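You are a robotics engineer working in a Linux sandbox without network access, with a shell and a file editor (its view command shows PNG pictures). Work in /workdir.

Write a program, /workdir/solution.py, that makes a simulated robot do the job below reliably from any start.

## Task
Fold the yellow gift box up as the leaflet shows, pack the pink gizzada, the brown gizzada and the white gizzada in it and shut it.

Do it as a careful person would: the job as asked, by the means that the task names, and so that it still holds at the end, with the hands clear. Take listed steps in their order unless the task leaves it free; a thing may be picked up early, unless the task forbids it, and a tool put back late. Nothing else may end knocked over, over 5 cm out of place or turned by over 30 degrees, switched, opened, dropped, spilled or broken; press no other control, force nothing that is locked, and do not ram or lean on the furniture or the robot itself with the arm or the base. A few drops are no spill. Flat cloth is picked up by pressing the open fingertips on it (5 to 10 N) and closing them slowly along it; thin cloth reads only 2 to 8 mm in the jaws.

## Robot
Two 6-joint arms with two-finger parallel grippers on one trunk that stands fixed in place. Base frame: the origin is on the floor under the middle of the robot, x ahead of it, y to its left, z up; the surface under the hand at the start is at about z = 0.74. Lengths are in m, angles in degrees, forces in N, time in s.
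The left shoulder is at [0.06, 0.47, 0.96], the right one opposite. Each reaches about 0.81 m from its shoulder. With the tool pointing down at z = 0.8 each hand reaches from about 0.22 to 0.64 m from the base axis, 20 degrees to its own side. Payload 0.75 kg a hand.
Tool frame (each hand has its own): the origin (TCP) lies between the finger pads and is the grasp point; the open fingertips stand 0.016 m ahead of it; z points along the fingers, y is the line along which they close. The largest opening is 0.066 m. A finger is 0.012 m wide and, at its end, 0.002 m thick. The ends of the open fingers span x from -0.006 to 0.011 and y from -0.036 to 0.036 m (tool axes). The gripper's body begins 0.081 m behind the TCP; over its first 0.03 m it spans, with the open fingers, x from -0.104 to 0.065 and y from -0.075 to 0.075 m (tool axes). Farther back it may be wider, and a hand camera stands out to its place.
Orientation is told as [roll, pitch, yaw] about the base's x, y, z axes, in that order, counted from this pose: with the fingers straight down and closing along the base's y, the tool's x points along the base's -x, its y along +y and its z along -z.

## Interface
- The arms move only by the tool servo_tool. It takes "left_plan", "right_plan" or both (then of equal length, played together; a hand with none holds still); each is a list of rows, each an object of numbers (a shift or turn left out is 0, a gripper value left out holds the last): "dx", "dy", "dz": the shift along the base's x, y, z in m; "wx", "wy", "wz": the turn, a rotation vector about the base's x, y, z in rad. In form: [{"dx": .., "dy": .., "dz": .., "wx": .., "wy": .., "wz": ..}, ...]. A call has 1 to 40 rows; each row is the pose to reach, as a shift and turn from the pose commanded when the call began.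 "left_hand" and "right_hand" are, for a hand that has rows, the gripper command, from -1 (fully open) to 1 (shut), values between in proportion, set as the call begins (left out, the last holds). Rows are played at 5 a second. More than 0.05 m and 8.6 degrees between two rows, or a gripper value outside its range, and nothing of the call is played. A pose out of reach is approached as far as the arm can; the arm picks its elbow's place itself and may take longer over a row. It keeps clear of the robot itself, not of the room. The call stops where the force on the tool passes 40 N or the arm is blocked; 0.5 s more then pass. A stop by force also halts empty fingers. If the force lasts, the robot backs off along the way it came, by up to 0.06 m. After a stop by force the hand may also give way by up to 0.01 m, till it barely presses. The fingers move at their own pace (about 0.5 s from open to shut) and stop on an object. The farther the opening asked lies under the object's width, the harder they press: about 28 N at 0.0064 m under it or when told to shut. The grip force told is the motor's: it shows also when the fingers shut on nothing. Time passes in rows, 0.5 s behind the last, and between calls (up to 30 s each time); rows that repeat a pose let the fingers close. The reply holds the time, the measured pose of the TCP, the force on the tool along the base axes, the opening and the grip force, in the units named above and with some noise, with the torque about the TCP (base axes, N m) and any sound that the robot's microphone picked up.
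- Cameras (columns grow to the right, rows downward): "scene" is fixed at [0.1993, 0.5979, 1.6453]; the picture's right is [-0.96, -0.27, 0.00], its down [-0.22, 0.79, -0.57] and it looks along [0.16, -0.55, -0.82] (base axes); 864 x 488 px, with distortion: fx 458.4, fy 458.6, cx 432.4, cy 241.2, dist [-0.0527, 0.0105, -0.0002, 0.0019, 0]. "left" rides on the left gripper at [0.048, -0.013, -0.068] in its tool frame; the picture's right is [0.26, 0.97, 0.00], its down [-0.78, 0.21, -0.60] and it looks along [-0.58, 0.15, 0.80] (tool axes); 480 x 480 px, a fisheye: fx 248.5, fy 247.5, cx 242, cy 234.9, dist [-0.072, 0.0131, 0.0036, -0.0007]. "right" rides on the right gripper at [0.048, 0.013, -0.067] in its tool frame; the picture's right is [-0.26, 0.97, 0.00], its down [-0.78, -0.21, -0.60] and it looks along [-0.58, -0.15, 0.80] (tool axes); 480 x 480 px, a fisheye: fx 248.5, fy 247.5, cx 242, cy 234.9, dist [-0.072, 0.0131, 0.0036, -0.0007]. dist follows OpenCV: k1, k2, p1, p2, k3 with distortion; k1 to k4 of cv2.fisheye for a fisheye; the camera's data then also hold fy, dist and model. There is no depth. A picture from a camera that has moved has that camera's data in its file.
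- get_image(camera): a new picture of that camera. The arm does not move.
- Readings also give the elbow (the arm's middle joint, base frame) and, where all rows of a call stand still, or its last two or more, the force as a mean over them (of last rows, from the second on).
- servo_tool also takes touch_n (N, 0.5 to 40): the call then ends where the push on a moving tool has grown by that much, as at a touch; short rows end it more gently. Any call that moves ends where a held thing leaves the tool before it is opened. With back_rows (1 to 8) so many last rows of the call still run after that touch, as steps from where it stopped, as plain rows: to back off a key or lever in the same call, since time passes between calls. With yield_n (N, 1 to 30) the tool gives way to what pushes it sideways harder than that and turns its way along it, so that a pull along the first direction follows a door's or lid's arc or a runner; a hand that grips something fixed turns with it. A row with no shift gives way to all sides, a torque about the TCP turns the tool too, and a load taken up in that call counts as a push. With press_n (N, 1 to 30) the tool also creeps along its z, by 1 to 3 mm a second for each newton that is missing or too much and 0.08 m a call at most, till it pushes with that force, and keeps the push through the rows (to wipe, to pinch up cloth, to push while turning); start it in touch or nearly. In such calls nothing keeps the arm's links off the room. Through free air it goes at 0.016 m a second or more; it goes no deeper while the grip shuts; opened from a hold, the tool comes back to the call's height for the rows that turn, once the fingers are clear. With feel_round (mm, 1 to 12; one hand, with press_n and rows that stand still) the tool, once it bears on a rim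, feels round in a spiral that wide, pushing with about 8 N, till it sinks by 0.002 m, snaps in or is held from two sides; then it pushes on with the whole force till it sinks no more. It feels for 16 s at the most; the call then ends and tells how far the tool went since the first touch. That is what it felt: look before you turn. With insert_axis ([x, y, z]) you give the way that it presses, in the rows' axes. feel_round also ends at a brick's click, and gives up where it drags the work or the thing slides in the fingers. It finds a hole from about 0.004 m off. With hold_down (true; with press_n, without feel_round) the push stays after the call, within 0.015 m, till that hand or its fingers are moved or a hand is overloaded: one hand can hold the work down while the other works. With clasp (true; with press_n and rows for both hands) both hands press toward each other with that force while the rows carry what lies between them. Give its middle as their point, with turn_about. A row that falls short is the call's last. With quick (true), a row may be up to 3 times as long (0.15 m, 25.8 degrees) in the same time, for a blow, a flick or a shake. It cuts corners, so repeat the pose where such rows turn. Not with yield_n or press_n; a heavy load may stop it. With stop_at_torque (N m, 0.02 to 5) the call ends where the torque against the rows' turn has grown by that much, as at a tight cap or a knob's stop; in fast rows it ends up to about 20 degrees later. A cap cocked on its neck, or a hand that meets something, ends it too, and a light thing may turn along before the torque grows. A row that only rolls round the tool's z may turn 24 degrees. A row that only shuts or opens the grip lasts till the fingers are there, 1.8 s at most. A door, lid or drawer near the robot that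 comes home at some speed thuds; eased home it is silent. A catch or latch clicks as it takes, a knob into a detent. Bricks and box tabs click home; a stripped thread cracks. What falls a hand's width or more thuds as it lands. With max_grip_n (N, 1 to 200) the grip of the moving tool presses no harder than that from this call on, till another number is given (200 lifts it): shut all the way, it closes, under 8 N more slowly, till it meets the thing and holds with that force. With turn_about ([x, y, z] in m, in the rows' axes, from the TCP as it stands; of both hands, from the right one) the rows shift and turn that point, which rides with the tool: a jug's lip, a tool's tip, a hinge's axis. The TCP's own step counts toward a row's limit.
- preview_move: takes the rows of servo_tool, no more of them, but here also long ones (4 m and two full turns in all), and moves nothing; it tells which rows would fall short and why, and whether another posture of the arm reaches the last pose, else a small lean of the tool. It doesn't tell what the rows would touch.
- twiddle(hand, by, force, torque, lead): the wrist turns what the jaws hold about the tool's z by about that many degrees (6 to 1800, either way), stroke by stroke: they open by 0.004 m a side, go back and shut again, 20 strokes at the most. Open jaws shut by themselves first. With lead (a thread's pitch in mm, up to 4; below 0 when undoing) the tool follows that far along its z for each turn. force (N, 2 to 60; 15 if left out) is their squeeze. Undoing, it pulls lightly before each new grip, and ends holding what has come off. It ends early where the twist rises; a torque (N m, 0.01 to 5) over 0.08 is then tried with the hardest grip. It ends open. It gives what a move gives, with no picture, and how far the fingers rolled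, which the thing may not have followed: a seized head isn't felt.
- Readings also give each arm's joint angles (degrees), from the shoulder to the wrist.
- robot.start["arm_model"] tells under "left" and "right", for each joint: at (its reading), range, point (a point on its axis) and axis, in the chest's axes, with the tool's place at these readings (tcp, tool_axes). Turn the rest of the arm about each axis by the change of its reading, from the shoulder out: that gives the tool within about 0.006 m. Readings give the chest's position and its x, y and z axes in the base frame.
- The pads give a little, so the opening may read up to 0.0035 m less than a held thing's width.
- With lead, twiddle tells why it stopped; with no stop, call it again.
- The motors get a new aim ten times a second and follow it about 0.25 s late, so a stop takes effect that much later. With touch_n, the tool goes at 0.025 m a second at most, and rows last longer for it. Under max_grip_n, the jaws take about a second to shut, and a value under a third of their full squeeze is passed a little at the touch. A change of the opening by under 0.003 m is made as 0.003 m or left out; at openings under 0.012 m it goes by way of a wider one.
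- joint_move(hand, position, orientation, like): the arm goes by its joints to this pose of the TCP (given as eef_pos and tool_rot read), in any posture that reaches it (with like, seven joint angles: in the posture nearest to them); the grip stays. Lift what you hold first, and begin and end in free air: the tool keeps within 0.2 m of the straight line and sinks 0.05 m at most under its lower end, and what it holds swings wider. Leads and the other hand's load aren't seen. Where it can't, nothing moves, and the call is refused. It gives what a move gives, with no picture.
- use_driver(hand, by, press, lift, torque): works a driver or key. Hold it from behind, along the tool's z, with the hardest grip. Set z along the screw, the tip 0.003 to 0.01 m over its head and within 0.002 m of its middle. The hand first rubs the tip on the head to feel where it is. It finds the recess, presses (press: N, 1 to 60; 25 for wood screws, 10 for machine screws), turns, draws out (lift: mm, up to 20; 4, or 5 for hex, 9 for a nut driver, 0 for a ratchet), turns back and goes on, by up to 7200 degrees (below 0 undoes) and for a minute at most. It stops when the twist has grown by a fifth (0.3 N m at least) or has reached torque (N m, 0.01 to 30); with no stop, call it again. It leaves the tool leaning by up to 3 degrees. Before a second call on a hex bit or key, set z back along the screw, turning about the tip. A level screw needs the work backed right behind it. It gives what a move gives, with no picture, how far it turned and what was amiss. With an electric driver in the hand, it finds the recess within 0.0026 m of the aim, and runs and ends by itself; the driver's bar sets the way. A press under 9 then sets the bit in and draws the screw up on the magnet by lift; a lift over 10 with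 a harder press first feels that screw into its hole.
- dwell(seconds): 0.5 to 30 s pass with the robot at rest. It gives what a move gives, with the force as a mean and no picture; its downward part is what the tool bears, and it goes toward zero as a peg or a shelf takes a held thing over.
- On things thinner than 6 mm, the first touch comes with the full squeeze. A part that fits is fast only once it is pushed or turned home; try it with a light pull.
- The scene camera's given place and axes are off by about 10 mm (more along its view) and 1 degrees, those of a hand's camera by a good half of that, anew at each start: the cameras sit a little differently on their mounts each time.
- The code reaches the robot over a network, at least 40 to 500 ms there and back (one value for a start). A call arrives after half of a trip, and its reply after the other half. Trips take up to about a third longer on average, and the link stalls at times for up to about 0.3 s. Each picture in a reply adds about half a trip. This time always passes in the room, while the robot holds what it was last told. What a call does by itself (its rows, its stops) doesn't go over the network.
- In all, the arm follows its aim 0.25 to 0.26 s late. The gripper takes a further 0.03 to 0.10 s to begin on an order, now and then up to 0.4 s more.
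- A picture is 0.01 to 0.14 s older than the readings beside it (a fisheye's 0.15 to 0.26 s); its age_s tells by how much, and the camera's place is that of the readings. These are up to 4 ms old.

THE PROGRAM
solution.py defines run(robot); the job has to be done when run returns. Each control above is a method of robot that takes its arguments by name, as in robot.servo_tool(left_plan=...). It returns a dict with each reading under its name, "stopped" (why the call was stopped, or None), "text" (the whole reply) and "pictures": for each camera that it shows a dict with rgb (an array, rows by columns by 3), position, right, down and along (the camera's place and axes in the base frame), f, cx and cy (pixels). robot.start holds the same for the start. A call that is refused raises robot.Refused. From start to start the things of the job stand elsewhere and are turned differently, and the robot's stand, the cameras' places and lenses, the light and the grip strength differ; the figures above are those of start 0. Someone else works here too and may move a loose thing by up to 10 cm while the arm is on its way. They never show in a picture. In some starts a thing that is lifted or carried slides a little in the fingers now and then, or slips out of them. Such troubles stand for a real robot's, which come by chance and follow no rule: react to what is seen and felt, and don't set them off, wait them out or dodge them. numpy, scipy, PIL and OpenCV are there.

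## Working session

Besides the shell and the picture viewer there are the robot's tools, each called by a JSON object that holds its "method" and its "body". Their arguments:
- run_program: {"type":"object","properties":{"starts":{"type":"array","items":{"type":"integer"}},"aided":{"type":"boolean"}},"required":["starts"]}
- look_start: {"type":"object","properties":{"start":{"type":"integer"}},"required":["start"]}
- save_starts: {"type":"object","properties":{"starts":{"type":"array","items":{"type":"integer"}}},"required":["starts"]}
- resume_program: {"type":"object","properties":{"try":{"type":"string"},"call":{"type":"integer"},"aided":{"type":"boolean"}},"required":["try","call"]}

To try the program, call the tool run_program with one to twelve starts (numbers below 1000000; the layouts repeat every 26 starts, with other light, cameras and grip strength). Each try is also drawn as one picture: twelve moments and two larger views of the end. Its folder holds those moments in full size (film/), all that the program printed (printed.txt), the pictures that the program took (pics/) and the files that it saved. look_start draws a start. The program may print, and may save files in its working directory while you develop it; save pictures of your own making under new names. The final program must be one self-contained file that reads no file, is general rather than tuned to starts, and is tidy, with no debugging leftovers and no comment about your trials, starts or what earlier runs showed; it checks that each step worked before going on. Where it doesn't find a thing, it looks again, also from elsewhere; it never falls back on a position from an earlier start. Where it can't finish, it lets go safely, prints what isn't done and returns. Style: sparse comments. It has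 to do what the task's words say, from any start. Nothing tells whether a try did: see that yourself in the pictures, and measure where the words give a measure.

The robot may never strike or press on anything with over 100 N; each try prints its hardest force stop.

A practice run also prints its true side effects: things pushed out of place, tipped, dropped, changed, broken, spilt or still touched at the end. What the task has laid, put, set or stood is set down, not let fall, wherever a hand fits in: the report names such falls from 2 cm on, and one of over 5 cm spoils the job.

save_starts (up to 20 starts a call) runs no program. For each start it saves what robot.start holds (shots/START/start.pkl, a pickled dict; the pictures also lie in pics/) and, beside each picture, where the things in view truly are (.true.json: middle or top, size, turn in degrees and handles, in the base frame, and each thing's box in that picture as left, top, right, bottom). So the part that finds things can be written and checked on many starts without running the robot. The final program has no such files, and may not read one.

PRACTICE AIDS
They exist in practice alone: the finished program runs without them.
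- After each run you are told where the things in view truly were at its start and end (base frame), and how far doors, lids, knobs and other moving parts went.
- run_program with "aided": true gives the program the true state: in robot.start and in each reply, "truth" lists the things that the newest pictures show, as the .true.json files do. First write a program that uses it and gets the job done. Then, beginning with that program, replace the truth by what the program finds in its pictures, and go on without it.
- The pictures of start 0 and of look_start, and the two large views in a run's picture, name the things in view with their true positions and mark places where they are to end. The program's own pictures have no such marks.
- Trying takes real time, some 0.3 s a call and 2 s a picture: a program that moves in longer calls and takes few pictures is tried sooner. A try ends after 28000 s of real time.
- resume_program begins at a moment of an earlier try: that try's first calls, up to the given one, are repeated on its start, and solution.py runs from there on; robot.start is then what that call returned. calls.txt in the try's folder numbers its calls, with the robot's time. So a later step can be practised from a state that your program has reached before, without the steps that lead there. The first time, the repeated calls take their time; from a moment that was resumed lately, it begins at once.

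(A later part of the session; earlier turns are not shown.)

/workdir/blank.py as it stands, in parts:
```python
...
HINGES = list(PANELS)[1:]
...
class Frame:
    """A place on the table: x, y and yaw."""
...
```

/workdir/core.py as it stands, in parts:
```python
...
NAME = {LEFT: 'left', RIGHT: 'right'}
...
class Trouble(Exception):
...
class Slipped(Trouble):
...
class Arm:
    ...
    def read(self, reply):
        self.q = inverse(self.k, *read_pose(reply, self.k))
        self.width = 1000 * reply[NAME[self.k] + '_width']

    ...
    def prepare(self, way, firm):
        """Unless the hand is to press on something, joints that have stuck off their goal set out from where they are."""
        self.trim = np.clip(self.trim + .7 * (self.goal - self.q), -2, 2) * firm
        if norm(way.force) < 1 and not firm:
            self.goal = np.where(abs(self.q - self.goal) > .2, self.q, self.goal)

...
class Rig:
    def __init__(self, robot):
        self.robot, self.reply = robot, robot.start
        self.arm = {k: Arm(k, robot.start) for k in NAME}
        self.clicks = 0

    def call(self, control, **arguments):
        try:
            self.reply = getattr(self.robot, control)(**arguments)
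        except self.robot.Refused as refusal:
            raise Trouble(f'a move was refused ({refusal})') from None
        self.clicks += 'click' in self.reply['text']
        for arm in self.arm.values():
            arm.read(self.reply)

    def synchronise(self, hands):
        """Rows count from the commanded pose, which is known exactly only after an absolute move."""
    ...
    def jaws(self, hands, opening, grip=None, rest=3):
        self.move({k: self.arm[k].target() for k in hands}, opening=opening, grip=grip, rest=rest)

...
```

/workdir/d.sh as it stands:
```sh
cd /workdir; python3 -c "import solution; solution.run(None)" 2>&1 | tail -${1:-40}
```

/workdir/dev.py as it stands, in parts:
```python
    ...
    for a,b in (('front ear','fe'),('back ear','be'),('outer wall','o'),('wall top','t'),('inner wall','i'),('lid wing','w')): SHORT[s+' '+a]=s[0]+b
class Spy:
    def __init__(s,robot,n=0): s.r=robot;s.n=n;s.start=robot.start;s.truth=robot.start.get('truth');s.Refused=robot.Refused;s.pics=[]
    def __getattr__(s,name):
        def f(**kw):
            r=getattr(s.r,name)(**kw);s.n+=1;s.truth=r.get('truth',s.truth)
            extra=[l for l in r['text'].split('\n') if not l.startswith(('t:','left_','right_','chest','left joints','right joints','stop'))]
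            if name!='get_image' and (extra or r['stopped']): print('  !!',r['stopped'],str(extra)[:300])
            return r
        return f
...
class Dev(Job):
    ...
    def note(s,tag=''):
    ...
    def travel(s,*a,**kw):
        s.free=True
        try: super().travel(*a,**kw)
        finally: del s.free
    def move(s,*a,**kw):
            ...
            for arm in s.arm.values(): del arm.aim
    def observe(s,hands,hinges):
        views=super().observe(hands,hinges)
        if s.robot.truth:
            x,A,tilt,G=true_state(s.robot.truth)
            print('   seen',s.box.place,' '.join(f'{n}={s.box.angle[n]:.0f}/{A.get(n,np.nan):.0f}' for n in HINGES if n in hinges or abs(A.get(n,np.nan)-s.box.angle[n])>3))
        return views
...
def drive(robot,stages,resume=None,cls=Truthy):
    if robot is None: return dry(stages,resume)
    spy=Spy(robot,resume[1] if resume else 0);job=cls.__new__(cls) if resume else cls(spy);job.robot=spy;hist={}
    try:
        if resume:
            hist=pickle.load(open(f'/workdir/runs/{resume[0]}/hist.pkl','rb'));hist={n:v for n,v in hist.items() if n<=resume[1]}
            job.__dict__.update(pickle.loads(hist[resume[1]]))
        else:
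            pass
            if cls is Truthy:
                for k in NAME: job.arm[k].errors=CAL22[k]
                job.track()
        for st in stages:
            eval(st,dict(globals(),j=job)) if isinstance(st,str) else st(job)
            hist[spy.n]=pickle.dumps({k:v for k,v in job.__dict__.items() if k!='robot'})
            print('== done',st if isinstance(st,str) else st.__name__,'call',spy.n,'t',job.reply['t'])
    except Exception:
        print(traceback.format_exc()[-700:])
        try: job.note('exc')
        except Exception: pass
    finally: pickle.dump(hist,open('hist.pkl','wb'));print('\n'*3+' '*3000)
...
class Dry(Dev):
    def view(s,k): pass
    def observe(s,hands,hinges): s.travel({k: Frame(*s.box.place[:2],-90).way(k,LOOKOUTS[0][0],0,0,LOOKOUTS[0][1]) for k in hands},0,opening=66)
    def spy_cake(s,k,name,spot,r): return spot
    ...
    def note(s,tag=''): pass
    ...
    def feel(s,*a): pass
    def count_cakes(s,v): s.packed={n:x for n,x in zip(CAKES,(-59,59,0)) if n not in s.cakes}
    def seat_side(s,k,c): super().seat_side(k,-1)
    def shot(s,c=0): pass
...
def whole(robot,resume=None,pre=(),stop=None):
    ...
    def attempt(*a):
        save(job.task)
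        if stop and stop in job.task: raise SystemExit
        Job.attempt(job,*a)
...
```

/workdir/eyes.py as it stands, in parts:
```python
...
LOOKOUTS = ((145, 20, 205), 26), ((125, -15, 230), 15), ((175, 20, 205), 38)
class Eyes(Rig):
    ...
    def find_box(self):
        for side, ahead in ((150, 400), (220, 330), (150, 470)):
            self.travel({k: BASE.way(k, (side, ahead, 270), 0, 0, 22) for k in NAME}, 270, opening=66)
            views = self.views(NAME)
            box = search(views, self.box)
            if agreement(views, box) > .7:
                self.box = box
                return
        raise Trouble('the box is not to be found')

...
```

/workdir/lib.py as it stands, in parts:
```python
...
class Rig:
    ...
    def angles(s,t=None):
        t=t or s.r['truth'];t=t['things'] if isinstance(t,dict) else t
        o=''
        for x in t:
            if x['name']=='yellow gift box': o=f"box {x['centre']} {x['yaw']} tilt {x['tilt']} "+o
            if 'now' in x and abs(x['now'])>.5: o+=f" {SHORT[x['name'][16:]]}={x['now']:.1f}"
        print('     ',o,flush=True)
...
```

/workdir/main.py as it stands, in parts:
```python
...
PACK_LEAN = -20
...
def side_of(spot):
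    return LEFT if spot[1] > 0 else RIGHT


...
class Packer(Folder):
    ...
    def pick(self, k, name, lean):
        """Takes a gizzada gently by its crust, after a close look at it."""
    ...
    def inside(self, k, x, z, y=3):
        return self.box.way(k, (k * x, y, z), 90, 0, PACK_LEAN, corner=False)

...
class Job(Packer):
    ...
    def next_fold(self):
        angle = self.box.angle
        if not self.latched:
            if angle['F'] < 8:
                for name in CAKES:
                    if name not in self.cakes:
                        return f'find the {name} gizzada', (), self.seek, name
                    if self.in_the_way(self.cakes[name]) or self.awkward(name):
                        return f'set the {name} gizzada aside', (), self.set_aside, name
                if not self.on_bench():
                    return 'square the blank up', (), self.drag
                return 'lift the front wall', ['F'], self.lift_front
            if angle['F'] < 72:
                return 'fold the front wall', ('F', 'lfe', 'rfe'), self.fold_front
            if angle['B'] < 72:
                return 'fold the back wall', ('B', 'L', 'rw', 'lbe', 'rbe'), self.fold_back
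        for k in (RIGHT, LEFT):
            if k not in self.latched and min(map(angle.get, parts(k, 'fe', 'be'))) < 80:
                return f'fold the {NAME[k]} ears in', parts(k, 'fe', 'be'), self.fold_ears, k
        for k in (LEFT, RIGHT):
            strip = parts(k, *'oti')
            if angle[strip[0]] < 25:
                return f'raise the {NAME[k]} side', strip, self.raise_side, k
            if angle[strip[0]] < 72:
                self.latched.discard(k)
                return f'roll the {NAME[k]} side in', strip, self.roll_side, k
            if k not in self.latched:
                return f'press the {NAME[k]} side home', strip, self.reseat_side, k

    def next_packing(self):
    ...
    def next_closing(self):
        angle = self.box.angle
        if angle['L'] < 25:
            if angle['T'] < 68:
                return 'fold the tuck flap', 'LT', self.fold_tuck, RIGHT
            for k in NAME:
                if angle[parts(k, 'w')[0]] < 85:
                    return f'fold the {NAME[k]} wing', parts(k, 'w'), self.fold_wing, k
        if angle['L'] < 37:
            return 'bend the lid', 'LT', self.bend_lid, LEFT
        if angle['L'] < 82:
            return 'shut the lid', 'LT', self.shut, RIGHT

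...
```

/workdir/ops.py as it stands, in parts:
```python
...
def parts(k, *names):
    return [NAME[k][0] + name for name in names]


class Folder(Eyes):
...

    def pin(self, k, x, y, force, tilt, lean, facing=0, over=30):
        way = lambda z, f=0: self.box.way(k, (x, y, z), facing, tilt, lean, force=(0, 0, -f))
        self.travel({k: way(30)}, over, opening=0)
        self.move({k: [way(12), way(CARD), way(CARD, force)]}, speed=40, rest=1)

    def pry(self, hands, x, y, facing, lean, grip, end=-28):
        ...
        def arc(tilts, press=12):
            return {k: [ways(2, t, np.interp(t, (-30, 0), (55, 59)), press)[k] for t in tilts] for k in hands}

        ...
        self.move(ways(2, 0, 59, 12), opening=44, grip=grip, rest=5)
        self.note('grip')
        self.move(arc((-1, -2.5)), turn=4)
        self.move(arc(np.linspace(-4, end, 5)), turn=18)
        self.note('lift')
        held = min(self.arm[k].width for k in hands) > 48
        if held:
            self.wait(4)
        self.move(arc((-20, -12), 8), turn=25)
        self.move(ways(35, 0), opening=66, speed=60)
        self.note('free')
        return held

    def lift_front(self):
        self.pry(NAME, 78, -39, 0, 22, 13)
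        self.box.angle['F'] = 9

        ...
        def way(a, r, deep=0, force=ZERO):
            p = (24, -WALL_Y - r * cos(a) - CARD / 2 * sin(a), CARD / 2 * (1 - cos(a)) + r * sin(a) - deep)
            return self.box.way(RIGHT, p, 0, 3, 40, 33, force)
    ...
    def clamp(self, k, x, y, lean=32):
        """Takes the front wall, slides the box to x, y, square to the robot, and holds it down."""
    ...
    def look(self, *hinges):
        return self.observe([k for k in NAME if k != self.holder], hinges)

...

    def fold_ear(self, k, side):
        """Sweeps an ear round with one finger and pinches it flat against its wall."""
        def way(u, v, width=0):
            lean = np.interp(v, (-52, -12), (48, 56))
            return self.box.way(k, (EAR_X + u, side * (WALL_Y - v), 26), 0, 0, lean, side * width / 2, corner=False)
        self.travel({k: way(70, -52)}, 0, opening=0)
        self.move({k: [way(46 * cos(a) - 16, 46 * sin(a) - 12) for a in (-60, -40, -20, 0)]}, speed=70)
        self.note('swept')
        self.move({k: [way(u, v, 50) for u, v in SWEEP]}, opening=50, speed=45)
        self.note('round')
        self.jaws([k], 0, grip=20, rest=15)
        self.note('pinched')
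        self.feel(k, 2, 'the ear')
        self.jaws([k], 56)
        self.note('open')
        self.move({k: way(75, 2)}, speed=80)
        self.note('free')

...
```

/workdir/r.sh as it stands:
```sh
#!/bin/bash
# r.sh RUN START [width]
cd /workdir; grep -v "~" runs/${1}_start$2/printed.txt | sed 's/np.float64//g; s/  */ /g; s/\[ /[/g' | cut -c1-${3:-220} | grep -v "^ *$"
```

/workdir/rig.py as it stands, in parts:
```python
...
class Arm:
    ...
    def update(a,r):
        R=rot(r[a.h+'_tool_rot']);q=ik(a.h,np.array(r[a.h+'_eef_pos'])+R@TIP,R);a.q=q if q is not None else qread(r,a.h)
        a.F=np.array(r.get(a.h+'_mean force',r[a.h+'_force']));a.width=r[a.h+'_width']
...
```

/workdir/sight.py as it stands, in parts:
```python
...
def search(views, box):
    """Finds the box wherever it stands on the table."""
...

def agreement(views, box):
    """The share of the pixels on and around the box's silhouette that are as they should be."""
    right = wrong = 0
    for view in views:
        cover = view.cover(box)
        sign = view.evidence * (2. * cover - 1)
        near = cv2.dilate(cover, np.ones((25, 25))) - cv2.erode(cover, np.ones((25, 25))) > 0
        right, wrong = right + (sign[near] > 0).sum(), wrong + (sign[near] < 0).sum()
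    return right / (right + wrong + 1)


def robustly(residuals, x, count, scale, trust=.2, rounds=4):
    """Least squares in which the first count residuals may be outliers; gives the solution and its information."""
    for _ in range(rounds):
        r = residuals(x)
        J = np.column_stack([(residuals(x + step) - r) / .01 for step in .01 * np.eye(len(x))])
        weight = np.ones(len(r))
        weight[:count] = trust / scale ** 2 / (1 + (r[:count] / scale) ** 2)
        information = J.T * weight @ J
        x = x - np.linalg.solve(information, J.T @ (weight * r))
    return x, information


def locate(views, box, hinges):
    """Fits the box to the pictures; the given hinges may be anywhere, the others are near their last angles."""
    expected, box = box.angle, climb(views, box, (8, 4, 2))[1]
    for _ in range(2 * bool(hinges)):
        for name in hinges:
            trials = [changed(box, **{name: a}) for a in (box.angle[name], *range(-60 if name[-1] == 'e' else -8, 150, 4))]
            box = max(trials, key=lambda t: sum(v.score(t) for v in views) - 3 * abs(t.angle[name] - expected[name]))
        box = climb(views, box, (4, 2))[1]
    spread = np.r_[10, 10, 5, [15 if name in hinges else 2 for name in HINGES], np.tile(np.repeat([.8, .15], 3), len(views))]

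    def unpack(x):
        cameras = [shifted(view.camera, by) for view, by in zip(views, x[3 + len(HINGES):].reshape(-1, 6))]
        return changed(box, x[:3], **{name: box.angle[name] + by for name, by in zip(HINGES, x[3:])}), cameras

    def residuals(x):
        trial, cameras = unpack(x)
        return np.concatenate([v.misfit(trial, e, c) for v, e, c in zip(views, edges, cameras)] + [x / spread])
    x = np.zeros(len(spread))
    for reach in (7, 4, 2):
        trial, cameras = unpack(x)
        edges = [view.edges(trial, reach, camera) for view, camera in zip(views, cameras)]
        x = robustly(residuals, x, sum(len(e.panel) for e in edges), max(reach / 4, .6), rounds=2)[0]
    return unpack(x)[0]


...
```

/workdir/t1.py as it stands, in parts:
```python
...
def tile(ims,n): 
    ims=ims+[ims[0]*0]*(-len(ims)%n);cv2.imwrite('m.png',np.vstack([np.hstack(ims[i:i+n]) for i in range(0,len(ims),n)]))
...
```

```bash
cd /workdir && for f in core blank eyes ops main; do cp $f.py old/${f}10.py; done; grep -n "clicks\|def __init__\|latched" ops.py main.py eyes.py dev.py; python3 - <<'E'
def sub(f,a,b,n=1):
    s=open(f).read(); assert s.count(a)==n,(f,a,s.count(a)); open(f,'w').write(s.replace(a,b))
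s=open('sight.py').read()
i=s.index('def agreement');j=s.index('def robustly')
s=s[:i]+'''def agreement(views, box):
    """The share of the pixels near the box's outline that are as they should be; the card's cut edges don't count."""
    right = wrong = 0
    for view in views:
        cover = view.cover(box)
        wide, thin = (cv2.morphologyEx(cover, cv2.MORPH_GRADIENT, np.ones((n, n))) for n in (25, 7))
        sign = (view.evidence * (2. * cover - 1))[wide > thin]
        right, wrong = right + (sign > 0).sum(), wrong + (sign < 0).sum()
    return right / (right + wrong + 1)


'''+s[j:]
open('sight.py','w').write(s)
sub('sight.py','''def locate(views, box, hinges):
    """Fits the box to the pictures; the given hinges may be anywhere, the others are near their last angles."""''','''def locate(views, box, hinges, fast=()):
    """Fits the box to the pictures; the given hinges may be anywhere, the fast ones stay, the rest are near their last angles."""''')
sub('sight.py','''    spread = np.r_[10, 10, 5, [15 if name in hinges else 2 for name in HINGES], np.tile(np.repeat([.8, .15], 3), len(views))]
''','''    play = [15 if name in hinges else .1 if name in fast else 2 for name in HINGES]
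    spread = np.r_[10, 10, 5, play, np.tile(np.repeat([.8, .15], 3), len(views))]
''')
s=open('eyes.py').read()
i=s.index('    def observe')
s=s[:i]+'''    def fits(self, hands, hinges, fast):
        """Fits of the box to new pictures that take less and less for granted, each with its merit."""
        hinges = [name for name in hinges if name not in fast]
        for p, lean in LOOKOUTS:
            self.travel({k: Frame(*self.box.place[:2], -90).way(k, p, 0, 0, lean) for k in hands}, 0, opening=66)
            self.synchronise(hands)
            views = self.views(hands)
            for free, moved, doubt in ((hinges, False, 0), (hinges, True, .005), (HINGES, False, .015)):
                box = locate(views, search(views, self.box) if moved else self.box, free, fast)
                print('   agreement', round(agreement(views, box), 3))
                yield agreement(views, box) - doubt, box, views

    def observe(self, hands, hinges, fast):
        """Brings the box's place and angles up to date; gives the pictures."""
        fits = []
        for fit in self.fits(hands, hinges, fast):
            fits.append(fit)
            if fit[0] > .965:
                break
        merit, box, views = max(fits, key=lambda fit: fit[0])
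        if merit < .92:
            raise Trouble('the box does not look as it should')
        self.box = box
        self.note('looked')
        return views
'''
open('eyes.py','w').write(s)
sub('eyes.py','agreement(views, box) > .7:','agreement(views, box) > .73:')
sub('ops.py','''        return self.observe([k for k in NAME if k != self.holder], hinges)''','''        fast = [name for k in self.latched for name in parts(k, *'oti', 'fe', 'be')]
        return self.observe([k for k in NAME if k != self.holder], hinges, fast)''')
sub('dev.py','def observe(s,hands,hinges):\n        views=super().observe(hands,hinges)','def observe(s,hands,hinges,fast):\n        views=super().observe(hands,hinges,fast)')
sub('dev.py','def observe(s,hands,hinges): s.travel','def observe(s,hands,hinges,fast): s.travel')
E
grep -n "def fold_ears" -A10 ops.py; grep -n "def seat_side" -A28 ops.py;  grep -n "def fold_wing" -A32 ops.py | tail -16
```

```text
ops.py:14:    def __init__(self, robot):
ops.py:16:        self.holder, self.latched = None, set()
ops.py:260:        box, clicks = self.box, self.clicks
ops.py:284:        self.seat_side(k, clicks)
ops.py:289:    def seat_side(self, k, clicks):
ops.py:290:        """Pinches the double wall and presses it down till its tab clicks into the floor."""
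ops.py:298:            if self.clicks > clicks:
ops.py:299:                self.latched.add(k)
ops.py:312:        self.seat_side(k, self.clicks)
main.py:209:        if not self.latched:
main.py:224:            if k not in self.latched and min(map(angle.get, parts(k, 'fe', 'be'))) < 80:
main.py:231:                self.latched.discard(k)
main.py:233:            if k not in self.latched:
main.py:288:        if len(self.latched) == 2 and not self.holder and self.box.angle['T'] < 30 and self.box.angle['L'] < 25:
eyes.py:16:    def __init__(self, robot):
dev.py:9:    def __init__(s,robot,n=0): s.r=robot;s.n=n;s.start=robot.start;s.truth=robot.start.get('truth');s.Refused=robot.Refused;s.pics=[]
215:    def fold_ears(self, k):
216-        self.clamp(-k, self.station, -10)
217-        self.travel({k: self.box.way(k, (215, -60, 75), 0, 0, 45)}, 0)
218-        for side, ear in zip((-1, 1), parts(k, 'fe', 'be')):
219-            if self.box.angle[ear] < 80:
220-                self.fold_ear(k, side)
221-                self.box.angle[ear] = 96
222-        self.park([k])
223-
224-    def raise_side(self, k):
225-        """Hoists the box to get a finger under the end of the side strip, and stands the strip up."""
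290:    def seat_side(self, k, clicks):
291-        """Pinches the double wall and presses it down till its tab clicks into the floor."""
292-        self.jaws([k], 0, grip=9, rest=5)
293-        self.note('squeeze')
294-        self.move({k: self.pinch_side(k, 17)}, rest=2, turn=15)
295-        self.note('level')
296-        for z, press in ((16, 10), (13, 18), (10, 24), (7, 28)):
297-            self.move({k: self.pinch_side(k, z, press)}, rest=3)
298-            self.note('down')
299-            if self.clicks > clicks:
300-                self.latched.add(k)
301-                break
302-        self.move({k: self.pinch_side(k, 12)})
303-        self.jaws([k], 44)
304-        self.raise_hands([k], 65)
305-        self.park([k])
306-        self.box.angle.update(zip(parts(k, 'o', 't', 'i', 'fe', 'be'), (90, 80, 99, 90, 90)))
307-        self.note('free')
308-
309-    def reseat_side(self, k):
310-        self.clamp(-k, self.station, -10)
311-        self.travel({k: self.pinch_side(k, 75)}, 0, opening=44)
312-        self.move({k: self.pinch_side(k, 17)}, speed=60)
313-        self.seat_side(k, self.clicks)
314-
315-    def fold_tuck(self, k, end=138):
316-        """One hand holds the lid by its side, the other rolls the flap over by its edge."""
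317-        box = self.box
318-
372-        self.note('pinched')
373-        self.wait(1.8)
374-        self.note('dwell')
375-        self.feel(k, 2, 'the wing')
376-        self.move({k: way(-22, 18)}, opening=66, grip=200, rest=2)
377-        self.note('open')
378-        self.move({k: way(80, 18)}, speed=80)
379-        box.angle.update(zip(parts(k, 'w'), [96]))
380-        self.raise_hands([-k], 25)
381-        self.park([-k], 175)
382-        self.park([k], 0)
383-        self.note('free')
384-
385-    def bend_lid(self, k):
386-        """Bows the lid by its crease, so that it stays half shut."""
387-        def carry(a):
```

```bash
cd /workdir && python3 - <<'E'
def sub(f,a,b,n=1):
    s=open(f).read(); assert s.count(a)==n,(f,a,s.count(a)); open(f,'w').write(s.replace(a,b))
sub('core.py','self.clicks = 0','self.clicked = False')
sub('core.py',"self.clicks += 'click' in","self.clicked |= 'click' in")
sub('ops.py','box, clicks = self.box, self.clicks','box = self.box')
sub('ops.py','self.seat_side(k, clicks)','self.seat_side(k)')
sub('ops.py','self.seat_side(k, self.clicks)','self.seat_side(k)')
sub('ops.py','def seat_side(self, k, clicks):','def seat_side(self, k):')
sub('ops.py','''        self.box.angle.update(zip(parts(k, 'o', 't', 'i', 'fe', 'be'), (90, 80, 99, 90, 90)))
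''','')
sub('ops.py','''        self.note('level')
''','''        self.note('level')
        self.box.angle.update(zip(parts(k, 'o', 't', 'i', 'fe', 'be'), (89.5, 82, 97, 90, 90)))
''')
sub('ops.py','''            if self.clicks > clicks:
                self.latched.add(k)
''','''            if self.clicked:
                self.latched.add(k)
                self.clicked = False
''')
sub('ops.py','''stands the strip up."""
        self.clamp(-k, self.station, -10)
        box = self.box
''','''stands the strip up."""
        self.clamp(-k, self.station, -10)
        box, self.clicked = self.box, False
''')
sub('ops.py','''        self.holder, self.latched = None, set()
''','''        self.holder, self.latched, self.creased = None, set(), set()
''')
sub('ops.py','''    def pin(self, k, x''','''    def feel_crease(self, k, flap, what):
        self.feel(k, 2, what)
        self.creased.add(flap)
        self.box.angle[flap] = 96

    def turned_in(self, flap):
        """Whether an ear or a wing was felt to lie flat on its panel, and isn't seen to have sprung back."""
        return flap in self.creased and self.box.angle[flap] > 60

    def pin(self, k, x''')
sub('ops.py','''            if self.box.angle[ear] < 80:
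                self.fold_ear(k, side)
                self.box.angle[ear] = 96
''','''            if not self.turned_in(ear):
                self.fold_ear(k, ear, side)
''')
sub('ops.py','def fold_ear(self, k, side):','def fold_ear(self, k, ear, side):')
sub('ops.py',"self.feel(k, 2, 'the ear')","self.feel_crease(k, ear, 'the ear')")
sub('ops.py',"self.feel(k, 2, 'the wing')","self.feel_crease(k, *parts(k, 'w'), 'the wing')")
sub('ops.py',"        box.angle.update(zip(parts(k, 'w'), [96]))\n","")
sub('main.py',"if k not in self.latched and min(map(angle.get, parts(k, 'fe', 'be'))) < 80:","if k not in self.latched and not all(map(self.turned_in, parts(k, 'fe', 'be'))):")
sub('main.py',"if angle[parts(k, 'w')[0]] < 85:","if not self.turned_in(*parts(k, 'w')):")
sub('main.py',"""            if angle[strip[0]] < 25:
                return f'raise the {NAME[k]} side', strip, self.raise_side, k
            if angle[strip[0]] < 72:
                self.latched.discard(k)
                return f'roll the {NAME[k]} side in', strip, self.roll_side, k
            if k not in self.latched:
                return f'press the {NAME[k]} side home', strip, self.reseat_side, k
""","""            if angle[strip[0]] < 60:
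                self.latched.discard(k)
            if k in self.latched:
                continue
            if angle[strip[0]] < 25:
                return f'raise the {NAME[k]} side', strip, self.raise_side, k
            if angle[strip[0]] < 68:
                return f'roll the {NAME[k]} side in', strip, self.roll_side, k
            return f'press the {NAME[k]} side home', strip, self.reseat_side, k
""")
sub('dev.py',"def seat_side(s,k,c): super().seat_side(k,-1)","def seat_side(s,k): s.clicked=True;super().seat_side(k)")
sub('dev.py',"""            job.__dict__.update(pickle.loads(hist[resume[1]]))
        else: job.prepare()""","""            job.__dict__.update(pickle.loads(hist[resume[1]]))
            job.__dict__.setdefault('clicked',False);job.__dict__.setdefault('creased',{n for n in HINGES if n[-1] in 'ew' and job.box.angle[n]>80})
        else: job.prepare()""")
sub('dev.py',"""            if name!='get_image' and (extra""","""            if Spy.forces and name!='get_image': print('  F',s.n,r['left_force'],r['right_force'],r['left_ft_torque'],r['right_ft_torque'],r['left_width'],r['right_width'])
            if name!='get_image' and (extra""")
sub('dev.py',"class Spy:\n","class Spy:\n    forces=False\n")
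E
./d.sh 400 | grep -v "~\|^ " | tr '\n' ';'; echo; cat > solution.py <<'E'
import sys; sys.path.insert(0,'/workdir')
from dev import *
def run(robot):
    Spy.forces=True
    whole(robot,resume=('080_start42',187),pre=['j.lift_front()','j.look("F")'],stop=' ')
E
sed -n '/lift the front wall call 174/,/lift the front wall call 187/p' runs/080_start42/printed.txt | cut -c1-200; grep -n "def pry" -A40 ops.py | grep -n "note\|print"
```

```text
== dry j.__dict__.update(packed={},bench=352,station=395,edge=190,left=450,right=-500,cakes=dict(pink=vec(450,335),brown=vec(360,345),white=vec(450,-345)),leaflet=np.linspace((620,-200),(620,200),40)),setattr(j.box,"place",vec(352,0,-90)),j.stand_by(NAME),j.look() 2;lift the front wall;fold the front wall;fold the back wall;fold the right ears in;fold the left ears in;raise the left side;roll the left side in;raise the right side;roll the right side in;stand the box in the middle;pack the pink gizzada;pack the brown gizzada;pack the white gizzada;fold the tuck flap;fold the left wing;fold the right wing;bend the lid;shut the lid;== dry setattr(j,"attempt",lambda *a:(print(j.task),Job.attempt(j,*a))),j.work(),j.spread(0,5),j.reseat_side(LEFT) 304;
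== lift the front wall call 174 t 332.8
   hover {-1: np.float64(1.8), 1: np.float64(2.1)} {-1: np.float64(2.701291444726489), 1: np.float64(2.8888189488840235)}
179 grip | l [-74 -71   4] e[-2 -3  2] w56 g13 | r [ 74 -70   5] e[ 2 -2  2] w59 g12 | box d[-1.5 -1.2] 0.4 F=0
181 lift | l [-73 -63  16] e[-1  0  0] w44 g0 | r [ 73 -61  16] e[1 2 0] w45 g0 | box d[-1.5 -0.9] 0.4 B=-0
183 free | l [-72 -72  35] e[ 1  0 -1] w66 g0 | r [ 72 -71  35] e[-1  1 -1] w66 g0 | box d[-1.9  1.7] 0.6 
   agreement 0.983
187 looked | l [-140   21  208] e[-1  1  1] w66 g0 | r [140  16 207] e[-1 -1 -1] w66 g0 | box d[-1.6  0.1] 0.3 L=-0
   seen [353.4   0.8 270.7] F=1/0
== lift the front wall call 187 t 354.5
19:60-            print('   hover', {k: round(h, 1) for k, h in hover.items()}, level)
25:66-        self.note('grip')
28:69-        self.note('lift')
34:75-        self.note('free')
```

{"method": "resume_program", "body": {"try": "080_start42", "call": 187, "aided": true}}

```text
start 42: the program ran to its end; ended at 378 s after 13 calls; force stops 0; side effects: none; picture: runs/081_start42/film.png
truly, at the start (base frame, m): yellow gift box middle [0.365, 0.013, 0.741], turned 136.0 degrees; pink gizzada middle [0.465, 0.203, 0.749], turned 1.0 degrees; yellow gift box inside top [0.362, 0.011, 0.743], turned 136.0 degrees; brown gizzada middle [0.505, 0.32, 0.749], turned -68.0 degrees; white gizzada middle [0.356, -0.292, 0.749], turned -32.0 degrees; yellow gift box right front ear middle [0.326, 0.155, 0.741], turned to -0.0 degrees (shut 90.0, open 0.0); yellow gift box right wall top middle [0.251, 0.125, 0.741], turned to -0.0 degrees (shut 90.0, open 0.0); yellow gift box right outer wall middle [0.271, 0.106, 0.741], turned to -0.0 degrees (shut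 90.0, open 0.0); yellow gift box right inner wall middle [0.232, 0.144, 0.741], turned to -0.0 degrees (shut 90.0, open 0.0); yellow gift box front wall middle [0.418, 0.067, 0.741], turned to 0.0 degrees (shut 90.0, open 0.0); yellow gift box left lid wing middle [0.341, -0.174, 0.741], turned to 0.0 degrees (shut 90.0, open 0.0); yellow gift box left back ear middle [0.404, -0.129, 0.741], turned to 0.0 degrees (shut 90.0, open 0.0); yellow gift box lid middle [0.26, -0.093, 0.741], turned to -0.0 degrees (shut 90.0, open 0.0); yellow gift box back wall middle [0.312, -0.041, 0.741], turned to -0.0 degrees (shut 90.0, open 0.0); yellow gift box tuck flap middle [0.211, -0.143, 0.741], turned to 0.0 degrees (shut 90.0, open 0.0); yellow gift box right back ear middle [0.223, 0.049, 0.741], turned to 0.0 degrees (shut 90.0, open 0.0)
truly, at the end (base frame, m): yellow gift box middle [0.36, 0.002, 0.742], turned -89.0 degrees; pink gizzada middle [0.341, 0.356, 0.749], turned 61.0 degrees; yellow gift box inside top [0.364, 0.002, 0.743], turned -89.0 degrees; brown gizzada middle [0.505, 0.32, 0.749], turned -68.0 degrees; white gizzada middle [0.451, -0.344, 0.749], turned -3.0 degrees; yellow gift box right outer wall middle [0.363, -0.13, 0.742], turned to 0.4 degrees (shut 90.0, open 0.0); yellow gift box right wall top middle [0.363, -0.158, 0.742], turned to 0.3 degrees (shut 90.0, open 0.0); yellow gift box left outer wall middle [0.358, 0.135, 0.742], turned to 0.4 degrees (shut 90.0, open 0.0); yellow gift box left wall top middle [0.357, 0.162, 0.742], turned to 0.1 degrees (shut 90.0, open 0.0); yellow gift box right inner wall middle [0.364, -0.184, 0.742], turned to -0.0 degrees (shut 90.0, open 0.0); yellow gift box left inner wall middle [0.356, 0.188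, 0.742], turned to -0.0 degrees (shut 90.0, open 0.0); yellow gift box left back ear middle [0.432, 0.131, 0.742], turned to 0.1 degrees (shut 90.0, open 0.0); yellow gift box right back ear middle [0.437, -0.123, 0.742], turned to 0.1 degrees (shut 90.0, open 0.0); yellow gift box right front ear middle [0.289, -0.126, 0.745], turned to 0.1 degrees (shut 90.0, open 0.0); yellow gift box left front ear middle [0.284, 0.128, 0.745], turned to 0.1 degrees (shut 90.0, open 0.0); yellow gift box left lid wing middle [0.509, 0.119, 0.742], turned to 0.1 degrees (shut 90.0, open 0.0)
truly, parts that move: yellow gift box right front ear turns from 90 (shut) to 0 (open) degrees: -0 at the start, -0 to 0.1 on the way, 0.1 at the end; yellow gift box right wall top turns from 90 (shut) to 0 (open) degrees: -0 at the start, -0 to 0.3 on the way, 0.3 at the end; yellow gift box right outer wall turns from 90 (shut) to 0 (open) degrees: -0 at the start, -0.1 to 0.4 on the way, 0.4 at the end; yellow gift box right inner wall turns from 90 (shut) to 0 (open) degrees: -0 at the start, -0 to -0 on the way, -0 at the end; yellow gift box front wall turns from 90 (shut) to 0 (open) degrees: 0 at the start, 0 to 28.7 on the way, 8.8 at the end; yellow gift box left lid wing turns from 90 (shut) to 0 (open) degrees: 0 at the start, 0 to 0.1 on the way, 0.1 at the end; yellow gift box left back ear turns from 90 (shut) to 0 (open) degrees: 0 at the start, 0 to 0.1 on the way, 0.1 at the end; yellow gift box lid turns from 90 (shut) to 0 (open) degrees: -0 at the start, -0 to -0 on the way, 0 at the end
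```

```bash
cd /workdir && ./r.sh 081 42 190 | head -30; grep -c "lift the front" runs/07[03]_*/printed.txt | tr '\n' ' '; grep -h " lift |" runs/07[03]_*/printed.txt runs/080*/printed.txt | grep -o "w[0-9]* g[0-9]*\| F=[0-9]*" | tr '\n' ' ' | sed 's/ g[0-9]*//g'
```

```text
 F 188 [0.8, -1.5, 2.4] [0.7, 1.6, 3.0] [0.11, 0.07, -0.01] [-0.08, 0.05, -0.01] 0.066 0.0657
 F 189 [0.6, 2.7, 15.9] [-2.8, -8.6, 16.0] [0.2, 0.56, -0.27] [-0.13, 0.47, 0.19] 0.0657 0.0654
 F 190 [-4.2, 7.3, 19.1] [-5.1, -7.6, 19.0] [0.06, -0.76, 0.19] [-0.02, -0.63, -0.17] 0.0657 0.0654
 hover {-1: (1.7), 1: (2.4)} {-1: (2.5952675117693538), 1: (3.1525846935898425)}
 F 191 [4.2, -2.2, 9.6] [3.9, 4.7, 8.0] [0.03, 0.26, -0.13] [-0.03, 0.35, 0.1] 0.066 0.0657
 F 192 [-5.9, 8.1, 21.6] [-7.2, -9.4, 25.8] [0.11, -0.37, 0.15] [-0.28, -0.97, -0.58] 0.0561 0.0576
192 grip | l [-73 -71 4] e[-1 -2 1] w56 g12 | r [72 -71 5] e[0 -2 2] w58 g11 | pink [-355.3 -8. 9. ] | brown [-317.3 155.5 9. ] | white [346. 93.4 9. ] | box d[-1.3 -0.7] 0.3 F=2
 F 193 [-6.3, 8.4, 21.7] [-7.3, -9.4, 23.5] [0.14, -0.6, 0.17] [-0.13, -0.73, -0.27] 0.0558 0.0576
 F 194 [-7.8, 6.0, 18.2] [-7.5, -6.5, 21.5] [0.09, -0.55, -0.01] [-0.08, -0.29, 0.0] 0.0474 0.0465
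194 lift | l [-72 -71 17] e[1 -8 1] w47 g6 | r [71 -72 17] e[-1 -9 1] w46 g7 | box d[-1.3 -0.6] 0.3 F=29
 F 195 [1.4, -3.3, 5.5] [0.2, 3.1, 6.8] [0.03, -0.06, -0.03] [-0.02, 0.05, 0.0] 0.045 0.0435
 F 196 [4.7, -4.3, -4.4] [4.8, 6.2, -4.8] [0.03, 0.07, -0.04] [-0.01, 0.08, -0.07] 0.066 0.0654
196 free | l [-72 -73 35] e[1 -1 -1] w66 g0 | r [71 -71 35] e[-1 1 0] w65 g0 | box d[-1.3 6.8] 0.4 F=9
 F 197 [0.3, -2.0, -3.9] [0.2, 0.9, -4.2] [-0.03, -0.03, 0.11] [0.02, 0.03, -0.1] 0.066 0.0654
 F 198 [0.2, -1.2, -4.4] [4.5, 4.8, -1.2] [0.05, -0.05, 0.09] [0.01, -0.09, -0.02] 0.066 0.0654
 agreement 1.0
200 looked | l [-139 14 208] e[0 -1 0] w66 g0 | r [139 10 208] e[-1 -1 1] w65 g0 | box d[-1.5 -0. ] 0.3 
 seen [360.2 0.6 270.8] F=9/8
== fold the front wall call 200 t 376.6
runs/070_start0/printed.txt:2 runs/070_start1/printed.txt:1 runs/070_start11/printed.txt:2 runs/070_start12/printed.txt:0 runs/070_start15/printed.txt:1 runs/070_start24/printed.txt:2 runs/070_start7/printed.txt:2 runs/070_start8/printed.txt:1 runs/073_start12/printed.txt:2 runs/073_start17/printed.txt:2 runs/073_start21/printed.txt:1 runs/073_start23/printed.txt:1 runs/073_start24/printed.txt:1 runs/073_start3/printed.txt:2 w44 w44  F=4 w47 w46  F=33 w52 w53  F=32 w43 w45  F=3 w50 w47  F=32 w50 w50  F=31 w45 w43  F=4 w48 w47  F=34 w43 w43  F=5 w47 w48  F=35 w43 w43  F=5 w45 w44  F=3 w46 w48  F=33 w43 w43  F=5 w48 w53  F=36 w48 w54  F=32 w42 w43  F=9 w42 w45  F=8 w45 w44  F=7 w49 w46  F=40 w44 w45 w43 w45  F=8 w48 w51  F=30 w48 w46  F=42 
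```

```bash
cd /workdir && python3 - <<'E'
def sub(f,a,b,n=1):
    s=open(f).read(); assert s.count(a)==n,(f,a,s.count(a)); open(f,'w').write(s.replace(a,b))
sub('ops.py','self.move(arc((-20, -12), 8), turn=25)','self.move(arc((end, -20, -12), 6), turn=25)')
E
cat > solution.py <<'E'
import sys; sys.path.insert(0,'/workdir')
from dev import *
import dev
def drop(j,name,x,z,y):
    k=side_of(j.cakes[name]);j.pick(k,name,PACK_LEAN)
    j.travel({k:j.inside(k,k*200,40,-30)},30)
    if z>50: j.move({k:j.inside(k,k*180,72,-25)})
    j.move({k:j.inside(k,k*x,z,y)})
    j.jaws([k],60);j.note('dropped')
    raise Slipped('test')
dev.drop=drop
def run(robot):
    whole(robot,resume=('080_start42',409),pre=['Job.attempt(j,(),drop,j,"pink",150,72,-20)','Job.attempt(j,(),drop,j,"brown",60,72,-15)'],stop='tuck')
E
```

```text
(no output)
```

{"method": "resume_program", "body": {"try": "080_start42", "call": 409, "aided": true}}

```text
start 42: the program ran to its end; ended at 994 s after 96 calls; force stops 1, the hardest at 40 N; side effects: brown gizzada was dropped, not set down; brown gizzada was let fall 6 cm into its place; picture: runs/082_start42/film.png
truly, at the start (base frame, m): yellow gift box middle [0.365, 0.013, 0.741], turned 136.0 degrees; pink gizzada middle [0.465, 0.203, 0.749], turned 1.0 degrees; yellow gift box inside top [0.362, 0.011, 0.743], turned 136.0 degrees; brown gizzada middle [0.505, 0.32, 0.749], turned -68.0 degrees; white gizzada middle [0.356, -0.292, 0.749], turned -32.0 degrees; yellow gift box right front ear middle [0.326, 0.155, 0.741], turned to -0.0 degrees (shut 90.0, open 0.0); yellow gift box right wall top middle [0.251, 0.125, 0.741], turned to -0.0 degrees (shut 90.0, open 0.0); yellow gift box right outer wall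 middle [0.271, 0.106, 0.741], turned to -0.0 degrees (shut 90.0, open 0.0); yellow gift box right inner wall middle [0.232, 0.144, 0.741], turned to -0.0 degrees (shut 90.0, open 0.0); yellow gift box front wall middle [0.418, 0.067, 0.741], turned to 0.0 degrees (shut 90.0, open 0.0); yellow gift box left lid wing middle [0.341, -0.174, 0.741], turned to 0.0 degrees (shut 90.0, open 0.0); yellow gift box left back ear middle [0.404, -0.129, 0.741], turned to 0.0 degrees (shut 90.0, open 0.0); yellow gift box lid middle [0.26, -0.093, 0.741], turned to -0.0 degrees (shut 90.0, open 0.0); yellow gift box back wall middle [0.312, -0.041, 0.741], turned to -0.0 degrees (shut 90.0, open 0.0); yellow gift box tuck flap middle [0.211, -0.143, 0.741], turned to 0.0 degrees (shut 90.0, open 0.0); yellow gift box right back ear middle [0.223, 0.049, 0.741], turned to 0.0 degrees (shut 90.0, open 0.0)
truly, at the end (base frame, m): yellow gift box middle [0.392, 0.017, 0.741], turned -91.0 degrees; pink gizzada middle [0.399, -0.047, 0.752], turned 63.0 degrees; yellow gift box inside top [0.396, 0.017, 0.743], turned -91.0 degrees; brown gizzada middle [0.378, 0.078, 0.752], turned -71.0 degrees; white gizzada middle [0.398, 0.016, 0.752], turned 26.0 degrees; yellow gift box left lid wing middle [0.445, 0.13, 0.841], turned to 0.8 degrees (shut 90.0, open 0.0); yellow gift box right lid wing middle [0.443, -0.098, 0.841], turned to 2.3 degrees (shut 90.0, open 0.0); yellow gift box tuck flap middle [0.445, 0.016, 0.91], turned to 0.0 degrees (shut 90.0, open 0.0); yellow gift box left wall top middle [0.393, 0.122, 0.79], turned to 80.6 degrees (shut 90.0, open 0.0); yellow gift box right wall top middle [0.391, -0.089, 0.79], turned to 79.9 degrees (shut 90.0, open 0.0); yellow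 gift box lid middle [0.444, 0.016, 0.839], turned to -0.1 degrees (shut 90.0, open 0.0); yellow gift box left inner wall middle [0.393, 0.118, 0.767], turned to 98.5 degrees (shut 90.0, open 0.0); yellow gift box left outer wall middle [0.393, 0.125, 0.766], turned to 89.5 degrees (shut 90.0, open 0.0); yellow gift box right inner wall middle [0.391, -0.085, 0.767], turned to 99.1 degrees (shut 90.0, open 0.0); yellow gift box right outer wall middle [0.391, -0.092, 0.766], turned to 89.5 degrees (shut 90.0, open 0.0); yellow gift box back wall middle [0.444, 0.016, 0.766], turned to 89.7 degrees (shut 90.0, open 0.0)
truly, parts that move: yellow gift box right front ear turns from 90 (shut) to 0 (open) degrees: -0 at the start, -73.4 to 172 on the way, 89.4 at the end; yellow gift box right wall top turns from 90 (shut) to 0 (open) degrees: -0 at the start, -0 to 99 on the way, 79.9 at the end; yellow gift box right outer wall turns from 90 (shut) to 0 (open) degrees: -0 at the start, -2.1 to 90.8 on the way, 89.5 at the end; yellow gift box right inner wall turns from 90 (shut) to 0 (open) degrees: -0 at the start, -0 to 102.4 on the way, 99.1 at the end; yellow gift box front wall turns from 90 (shut) to 0 (open) degrees: 0 at the start, 0 to 159.2 on the way, 89.9 at the end; yellow gift box left lid wing turns from 90 (shut) to 0 (open) degrees: 0 at the start, 0 to 0.9 on the way, 0.8 at the end; yellow gift box left back ear turns from 90 (shut) to 0 (open) degrees: 0 at the start, -51.1 to 172 on the way, 89.4 at the end; yellow gift box lid turns from 90 (shut) to 0 (open) degrees: -0 at the start, -7.3 to 7.6 on the way, -0.1 at the end
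```

```bash
cd /workdir && ./r.sh 082 42 230 | grep -v "agreement\|seen" | sed 's/| box.*//' | head -60
```

```text
 cake pink 0.099 [344. 355. 755.5] [219. 126. 158.] -0.22 next 0.0
413 round | l [-339 -55 7] e[-1 -1 0] w66 g0 | r [139 23 210] e[0 0 2] w66 g0 | pink [-338.5 -56.8 9. ] | brown [-305.2 107.7 9. ] | white [359.6 64.8 9. ] 
414 gripped | l [-336 -51 7] e[2 3 0] w46 g6 | pink [-337.5 -54.8 9. ] 
415 lifted | l [-339 -54 30] e[-1 -1 0] w43 g4 | pink [-340.5 -57.9 32. ] 
419 dropped | l [-149 -19 73] e[1 1 1] w60 g0 | pink [-152.1 -20.7 9. ] 
While trying to pack the pink gizzada: test.
427 looked | l [-139 17 206] e[1 -1 -1] w66 g0 | r [140 23 206] e[1 0 -2] w66 g0 
 cake brown 0.057 [508.8 318.3 755.5] [178. 124. 95.] 0.01 next 0.002
431 round | l [-303 110 5] e[0 -2 -2] w66 g0 
432 gripped | l [-302 113 6] e[1 1 -1] w44 g8 | brown [-305.3 109.7 9. ] 
433 lifted | l [-304 110 28] e[-1 -1 -2] w42 g4 | brown [-306.3 107.7 31. ] 
437 dropped | l [-59 -15 71] e[1 0 -1] w60 g0 | brown [-62.2 -15.4 12. ] 
While trying to pack the pink gizzada: test.
445 looked | l [-138 20 210] e[2 1 2] w66 g0 | r [140 21 207] e[1 -1 -1] w66 g0 
 cake brown 0.07 [378.3 76.3 758.5] [139. 112. 108.] -0.04 next 0.009
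== find the pink gizzada call 445 t 872.9
 cake white 0.05 [450. -346. 755.5] [207. 200. 191.] 0.02 next 0.018
 cake pink 0.099 [376. 166. 755.5] [201. 128. 154.] -0.19 next 0.0
 cake white 0.044 [448. -346. 755.5] [210. 203. 192.] 0.02 next 0.036
 cake brown 0.065 [380. 74. 755.5] [142. 115. 110.] -0.03 next 0.016
457 looked | l [-139 17 208] e[1 0 1] w66 g0 | r [138 23 208] e[-2 2 0] w66 g0 
 cake brown 0.072 [377.4 76.5 758.5] [137. 109. 106.] -0.04 next 0.008
== pack the pink gizzada call 457 t 889.9
 cake pink 0.099 [376.1 166.9 755.5] [201. 105. 128.] -0.22 next 0.0
461 round | l [-151 -21 5] e[-1 -2 -2] w66 g0 
462 gripped | l [-150 -20 6] e[1 -1 -1] w46 g2 | pink [-150.1 -21.7 9. ] 
463 lifted | l [-150 -22 27] e[0 -3 -3] w44 g3 | pink [-151.1 -22.7 30. ] 
468 down | l [40 3 8] e[-4 0 -1] w44 g3 | pink [38.5 4.2 12. ] 
470 set | l [44 4 43] e[0 1 0] w57 g0 
475 looked | l [-140 16 208] e[1 -1 1] w66 g0 | r [137 22 207] e[-2 0 0] w66 g0 
 cake pink 0.099 [395.4 -24.3 758.5] [195. 120. 141.] -0.18 next 0.0
 cake white 0.025 [372.9 68.7 758.5] [149. 122. 118.] -0.04 next 0.005
 cake brown 0.071 [377.4 76.2 758.5] [144. 116. 113.] -0.04 next 0.006
== make room for the white gizzada call 475 t 935.7
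482 spread | l [1 4 11] e[1 1 0] w52 g0 | pink [56.1 7.5 12. ] | brown [-61.5 -15.4 12. ] 
488 looked | l [-141 17 208] e[0 0 1] w66 g0 | r [138 23 209] e[0 2 1] w66 g0 
 cake pink 0.099 [397.2 -41.7 758.5] [183. 111. 131.] -0.18 next 0.0
 cake white 0.023 [371.7 67.8 758.5] [149. 122. 116.] -0.03 next 0.005
 cake brown 0.07 [377.7 76.8 758.5] [140. 112. 107.] -0.04 next 0.005
== pack the white gizzada call 488 t 960.7
 cake white 0.047 [449. -347. 755.5] [195. 188. 177.] 0.02 next 0.003
492 round | r [360 62 9] e[0 1 2] w66 g0 
493 gripped | r [360 63 9] e[-1 1 2] w47 g2 | white [357.3 64.8 9. ] 
494 lifted | r [360 62 31] e[0 0 1] w43 g3 | white [357.3 64.8 32. ] 
498 down | r [1 5 11] e[1 2 2] w43 g3 | white [-0.8 5.3 12. ] 
500 set | r [0 4 44] e[0 1 1] w57 g0 | pink [62.2 7.3 12. ] 
505 looked | l [-141 19 208] e[-1 2 0] w66 g0 | r [137 23 210] e[-2 1 3] w66 g0 
 cake pink 0.099 [397.1 -49.4 758.5] [176. 104. 123.] -0.19 next 0.0
 cake white 0.055 [398.6 13.6 758.5] [208. 197. 181.] 0.03 next 0.006
 cake brown 0.068 [377.6 76.6 758.5] [139. 111. 106.] -0.04 next 0.005
== fold the tuck flap call 505 t 992.5
```

```bash
cd /workdir && grep -n "def find_cakes" -A34 sight.py | tail -18; python3 - <<'E'
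import glob,re,numpy as np
np.set_printoptions(precision=3,suppress=True,linewidth=160)
D={}
for f in glob.glob('/workdir/runs/0[6-8]*/printed.txt'):
    for l in open(f):
        m=re.match(r'\s*cake (\w+) ([\d.]+) \[(.*?)\] \[(.*?)\] (\S+) next (\S+)',l)
        if m: D.setdefault(m[1],[]).append([float(m[2]),*map(float,m[4].split()),float(m[5]),float(m[6])])
for n,a in D.items():
    a=np.array(a)
    for tag,b in (('hi',a[a[:,0]>.034]),('mid',a[(a[:,0]<=.034)&(a[:,0]>.022)])):
        if len(b): print(n,tag,len(b),'score',np.percentile(b[:,0],[0,5,50]),'G/R',np.percentile(b[:,2]/b[:,1],[0,2,50,98,100]),'R',np.percentile(b[:,1],[0,50,100]),'tint',np.percentile(b[:,4],[0,100]),'next',b[:,5].max())
a=np.array(D['white']);print(a[(a[:,0]<=.034)&(a[:,0]>.022)][:30].tolist())
E
```

```text
290-    scores = {'pink': ring[..., 0] * (tint < -.12) * (green < .82 * red) * (red > 70),
291-              'white': .6 * ring[..., 1] * (green > .82 * red) * (blue > .6 * red) * (red > 100),
292-              'brown': ring[..., 0] * (tint > -.12) * (green < .82 * red) * (red > 70)}
293-    cakes = {}
294-    for name, score in scores.items():
295-        for other in cakes.values():
296-            score[norm(points[..., :2] - other) < 30] = 0
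297-        at = np.unravel_index(score.argmax(), score.shape)
298-        distance = norm(points - points[at])
299-        if score[at] > .02: print('   cake', name, round(score[at], 3), points[at], rgb[at].round(), round(tint[at], 2), 'next', round(score[distance > 30].max(), 3))
300-        if score[at] > .028:
301-            peak = np.maximum(score - .7 * score[at], 0) * (distance < 10)
302-            cakes[name] = np.tensordot(peak, points[..., :2], 2) / peak.sum()
303-    return cakes
304-
305-
306-def table_bounds(views):
307-    """The x of the table's near edge, and the y up to which its wood, or the sheen on that, is seen to either side."""
pink hi 112 score [0.088 0.099 0.099] G/R [0.478 0.487 0.558 0.632 0.725] R [175. 205. 252.] tint [-0.23 -0.17] next 0.0
white hi 64 score [0.04  0.044 0.052] G/R [0.916 0.917 0.966 1.029 1.037] R [177. 215. 241.] tint [0.   0.06] next 0.036
white mid 3 score [0.023 0.023 0.024] G/R [0.819 0.819 0.819 0.964 0.97 ] R [149. 149. 200.] tint [-0.04  0.  ] next 0.014
brown hi 100 score [0.04  0.043 0.063] G/R [0.591 0.624 0.687 0.806 0.81 ] R [ 98.  147.5 210. ] tint [-0.05  0.06] next 0.049
brown mid 1 score [0.034 0.034 0.034] G/R [0.804 0.804 0.804 0.804 0.804] R [138. 138. 138.] tint [0.04 0.04] next 0.03
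[[0.024, 200.0, 194.0, 189.0, 0.0, 0.014], [0.025, 149.0, 122.0, 118.0, -0.04, 0.005], [0.023, 149.0, 122.0, 116.0, -0.03, 0.005]]
```

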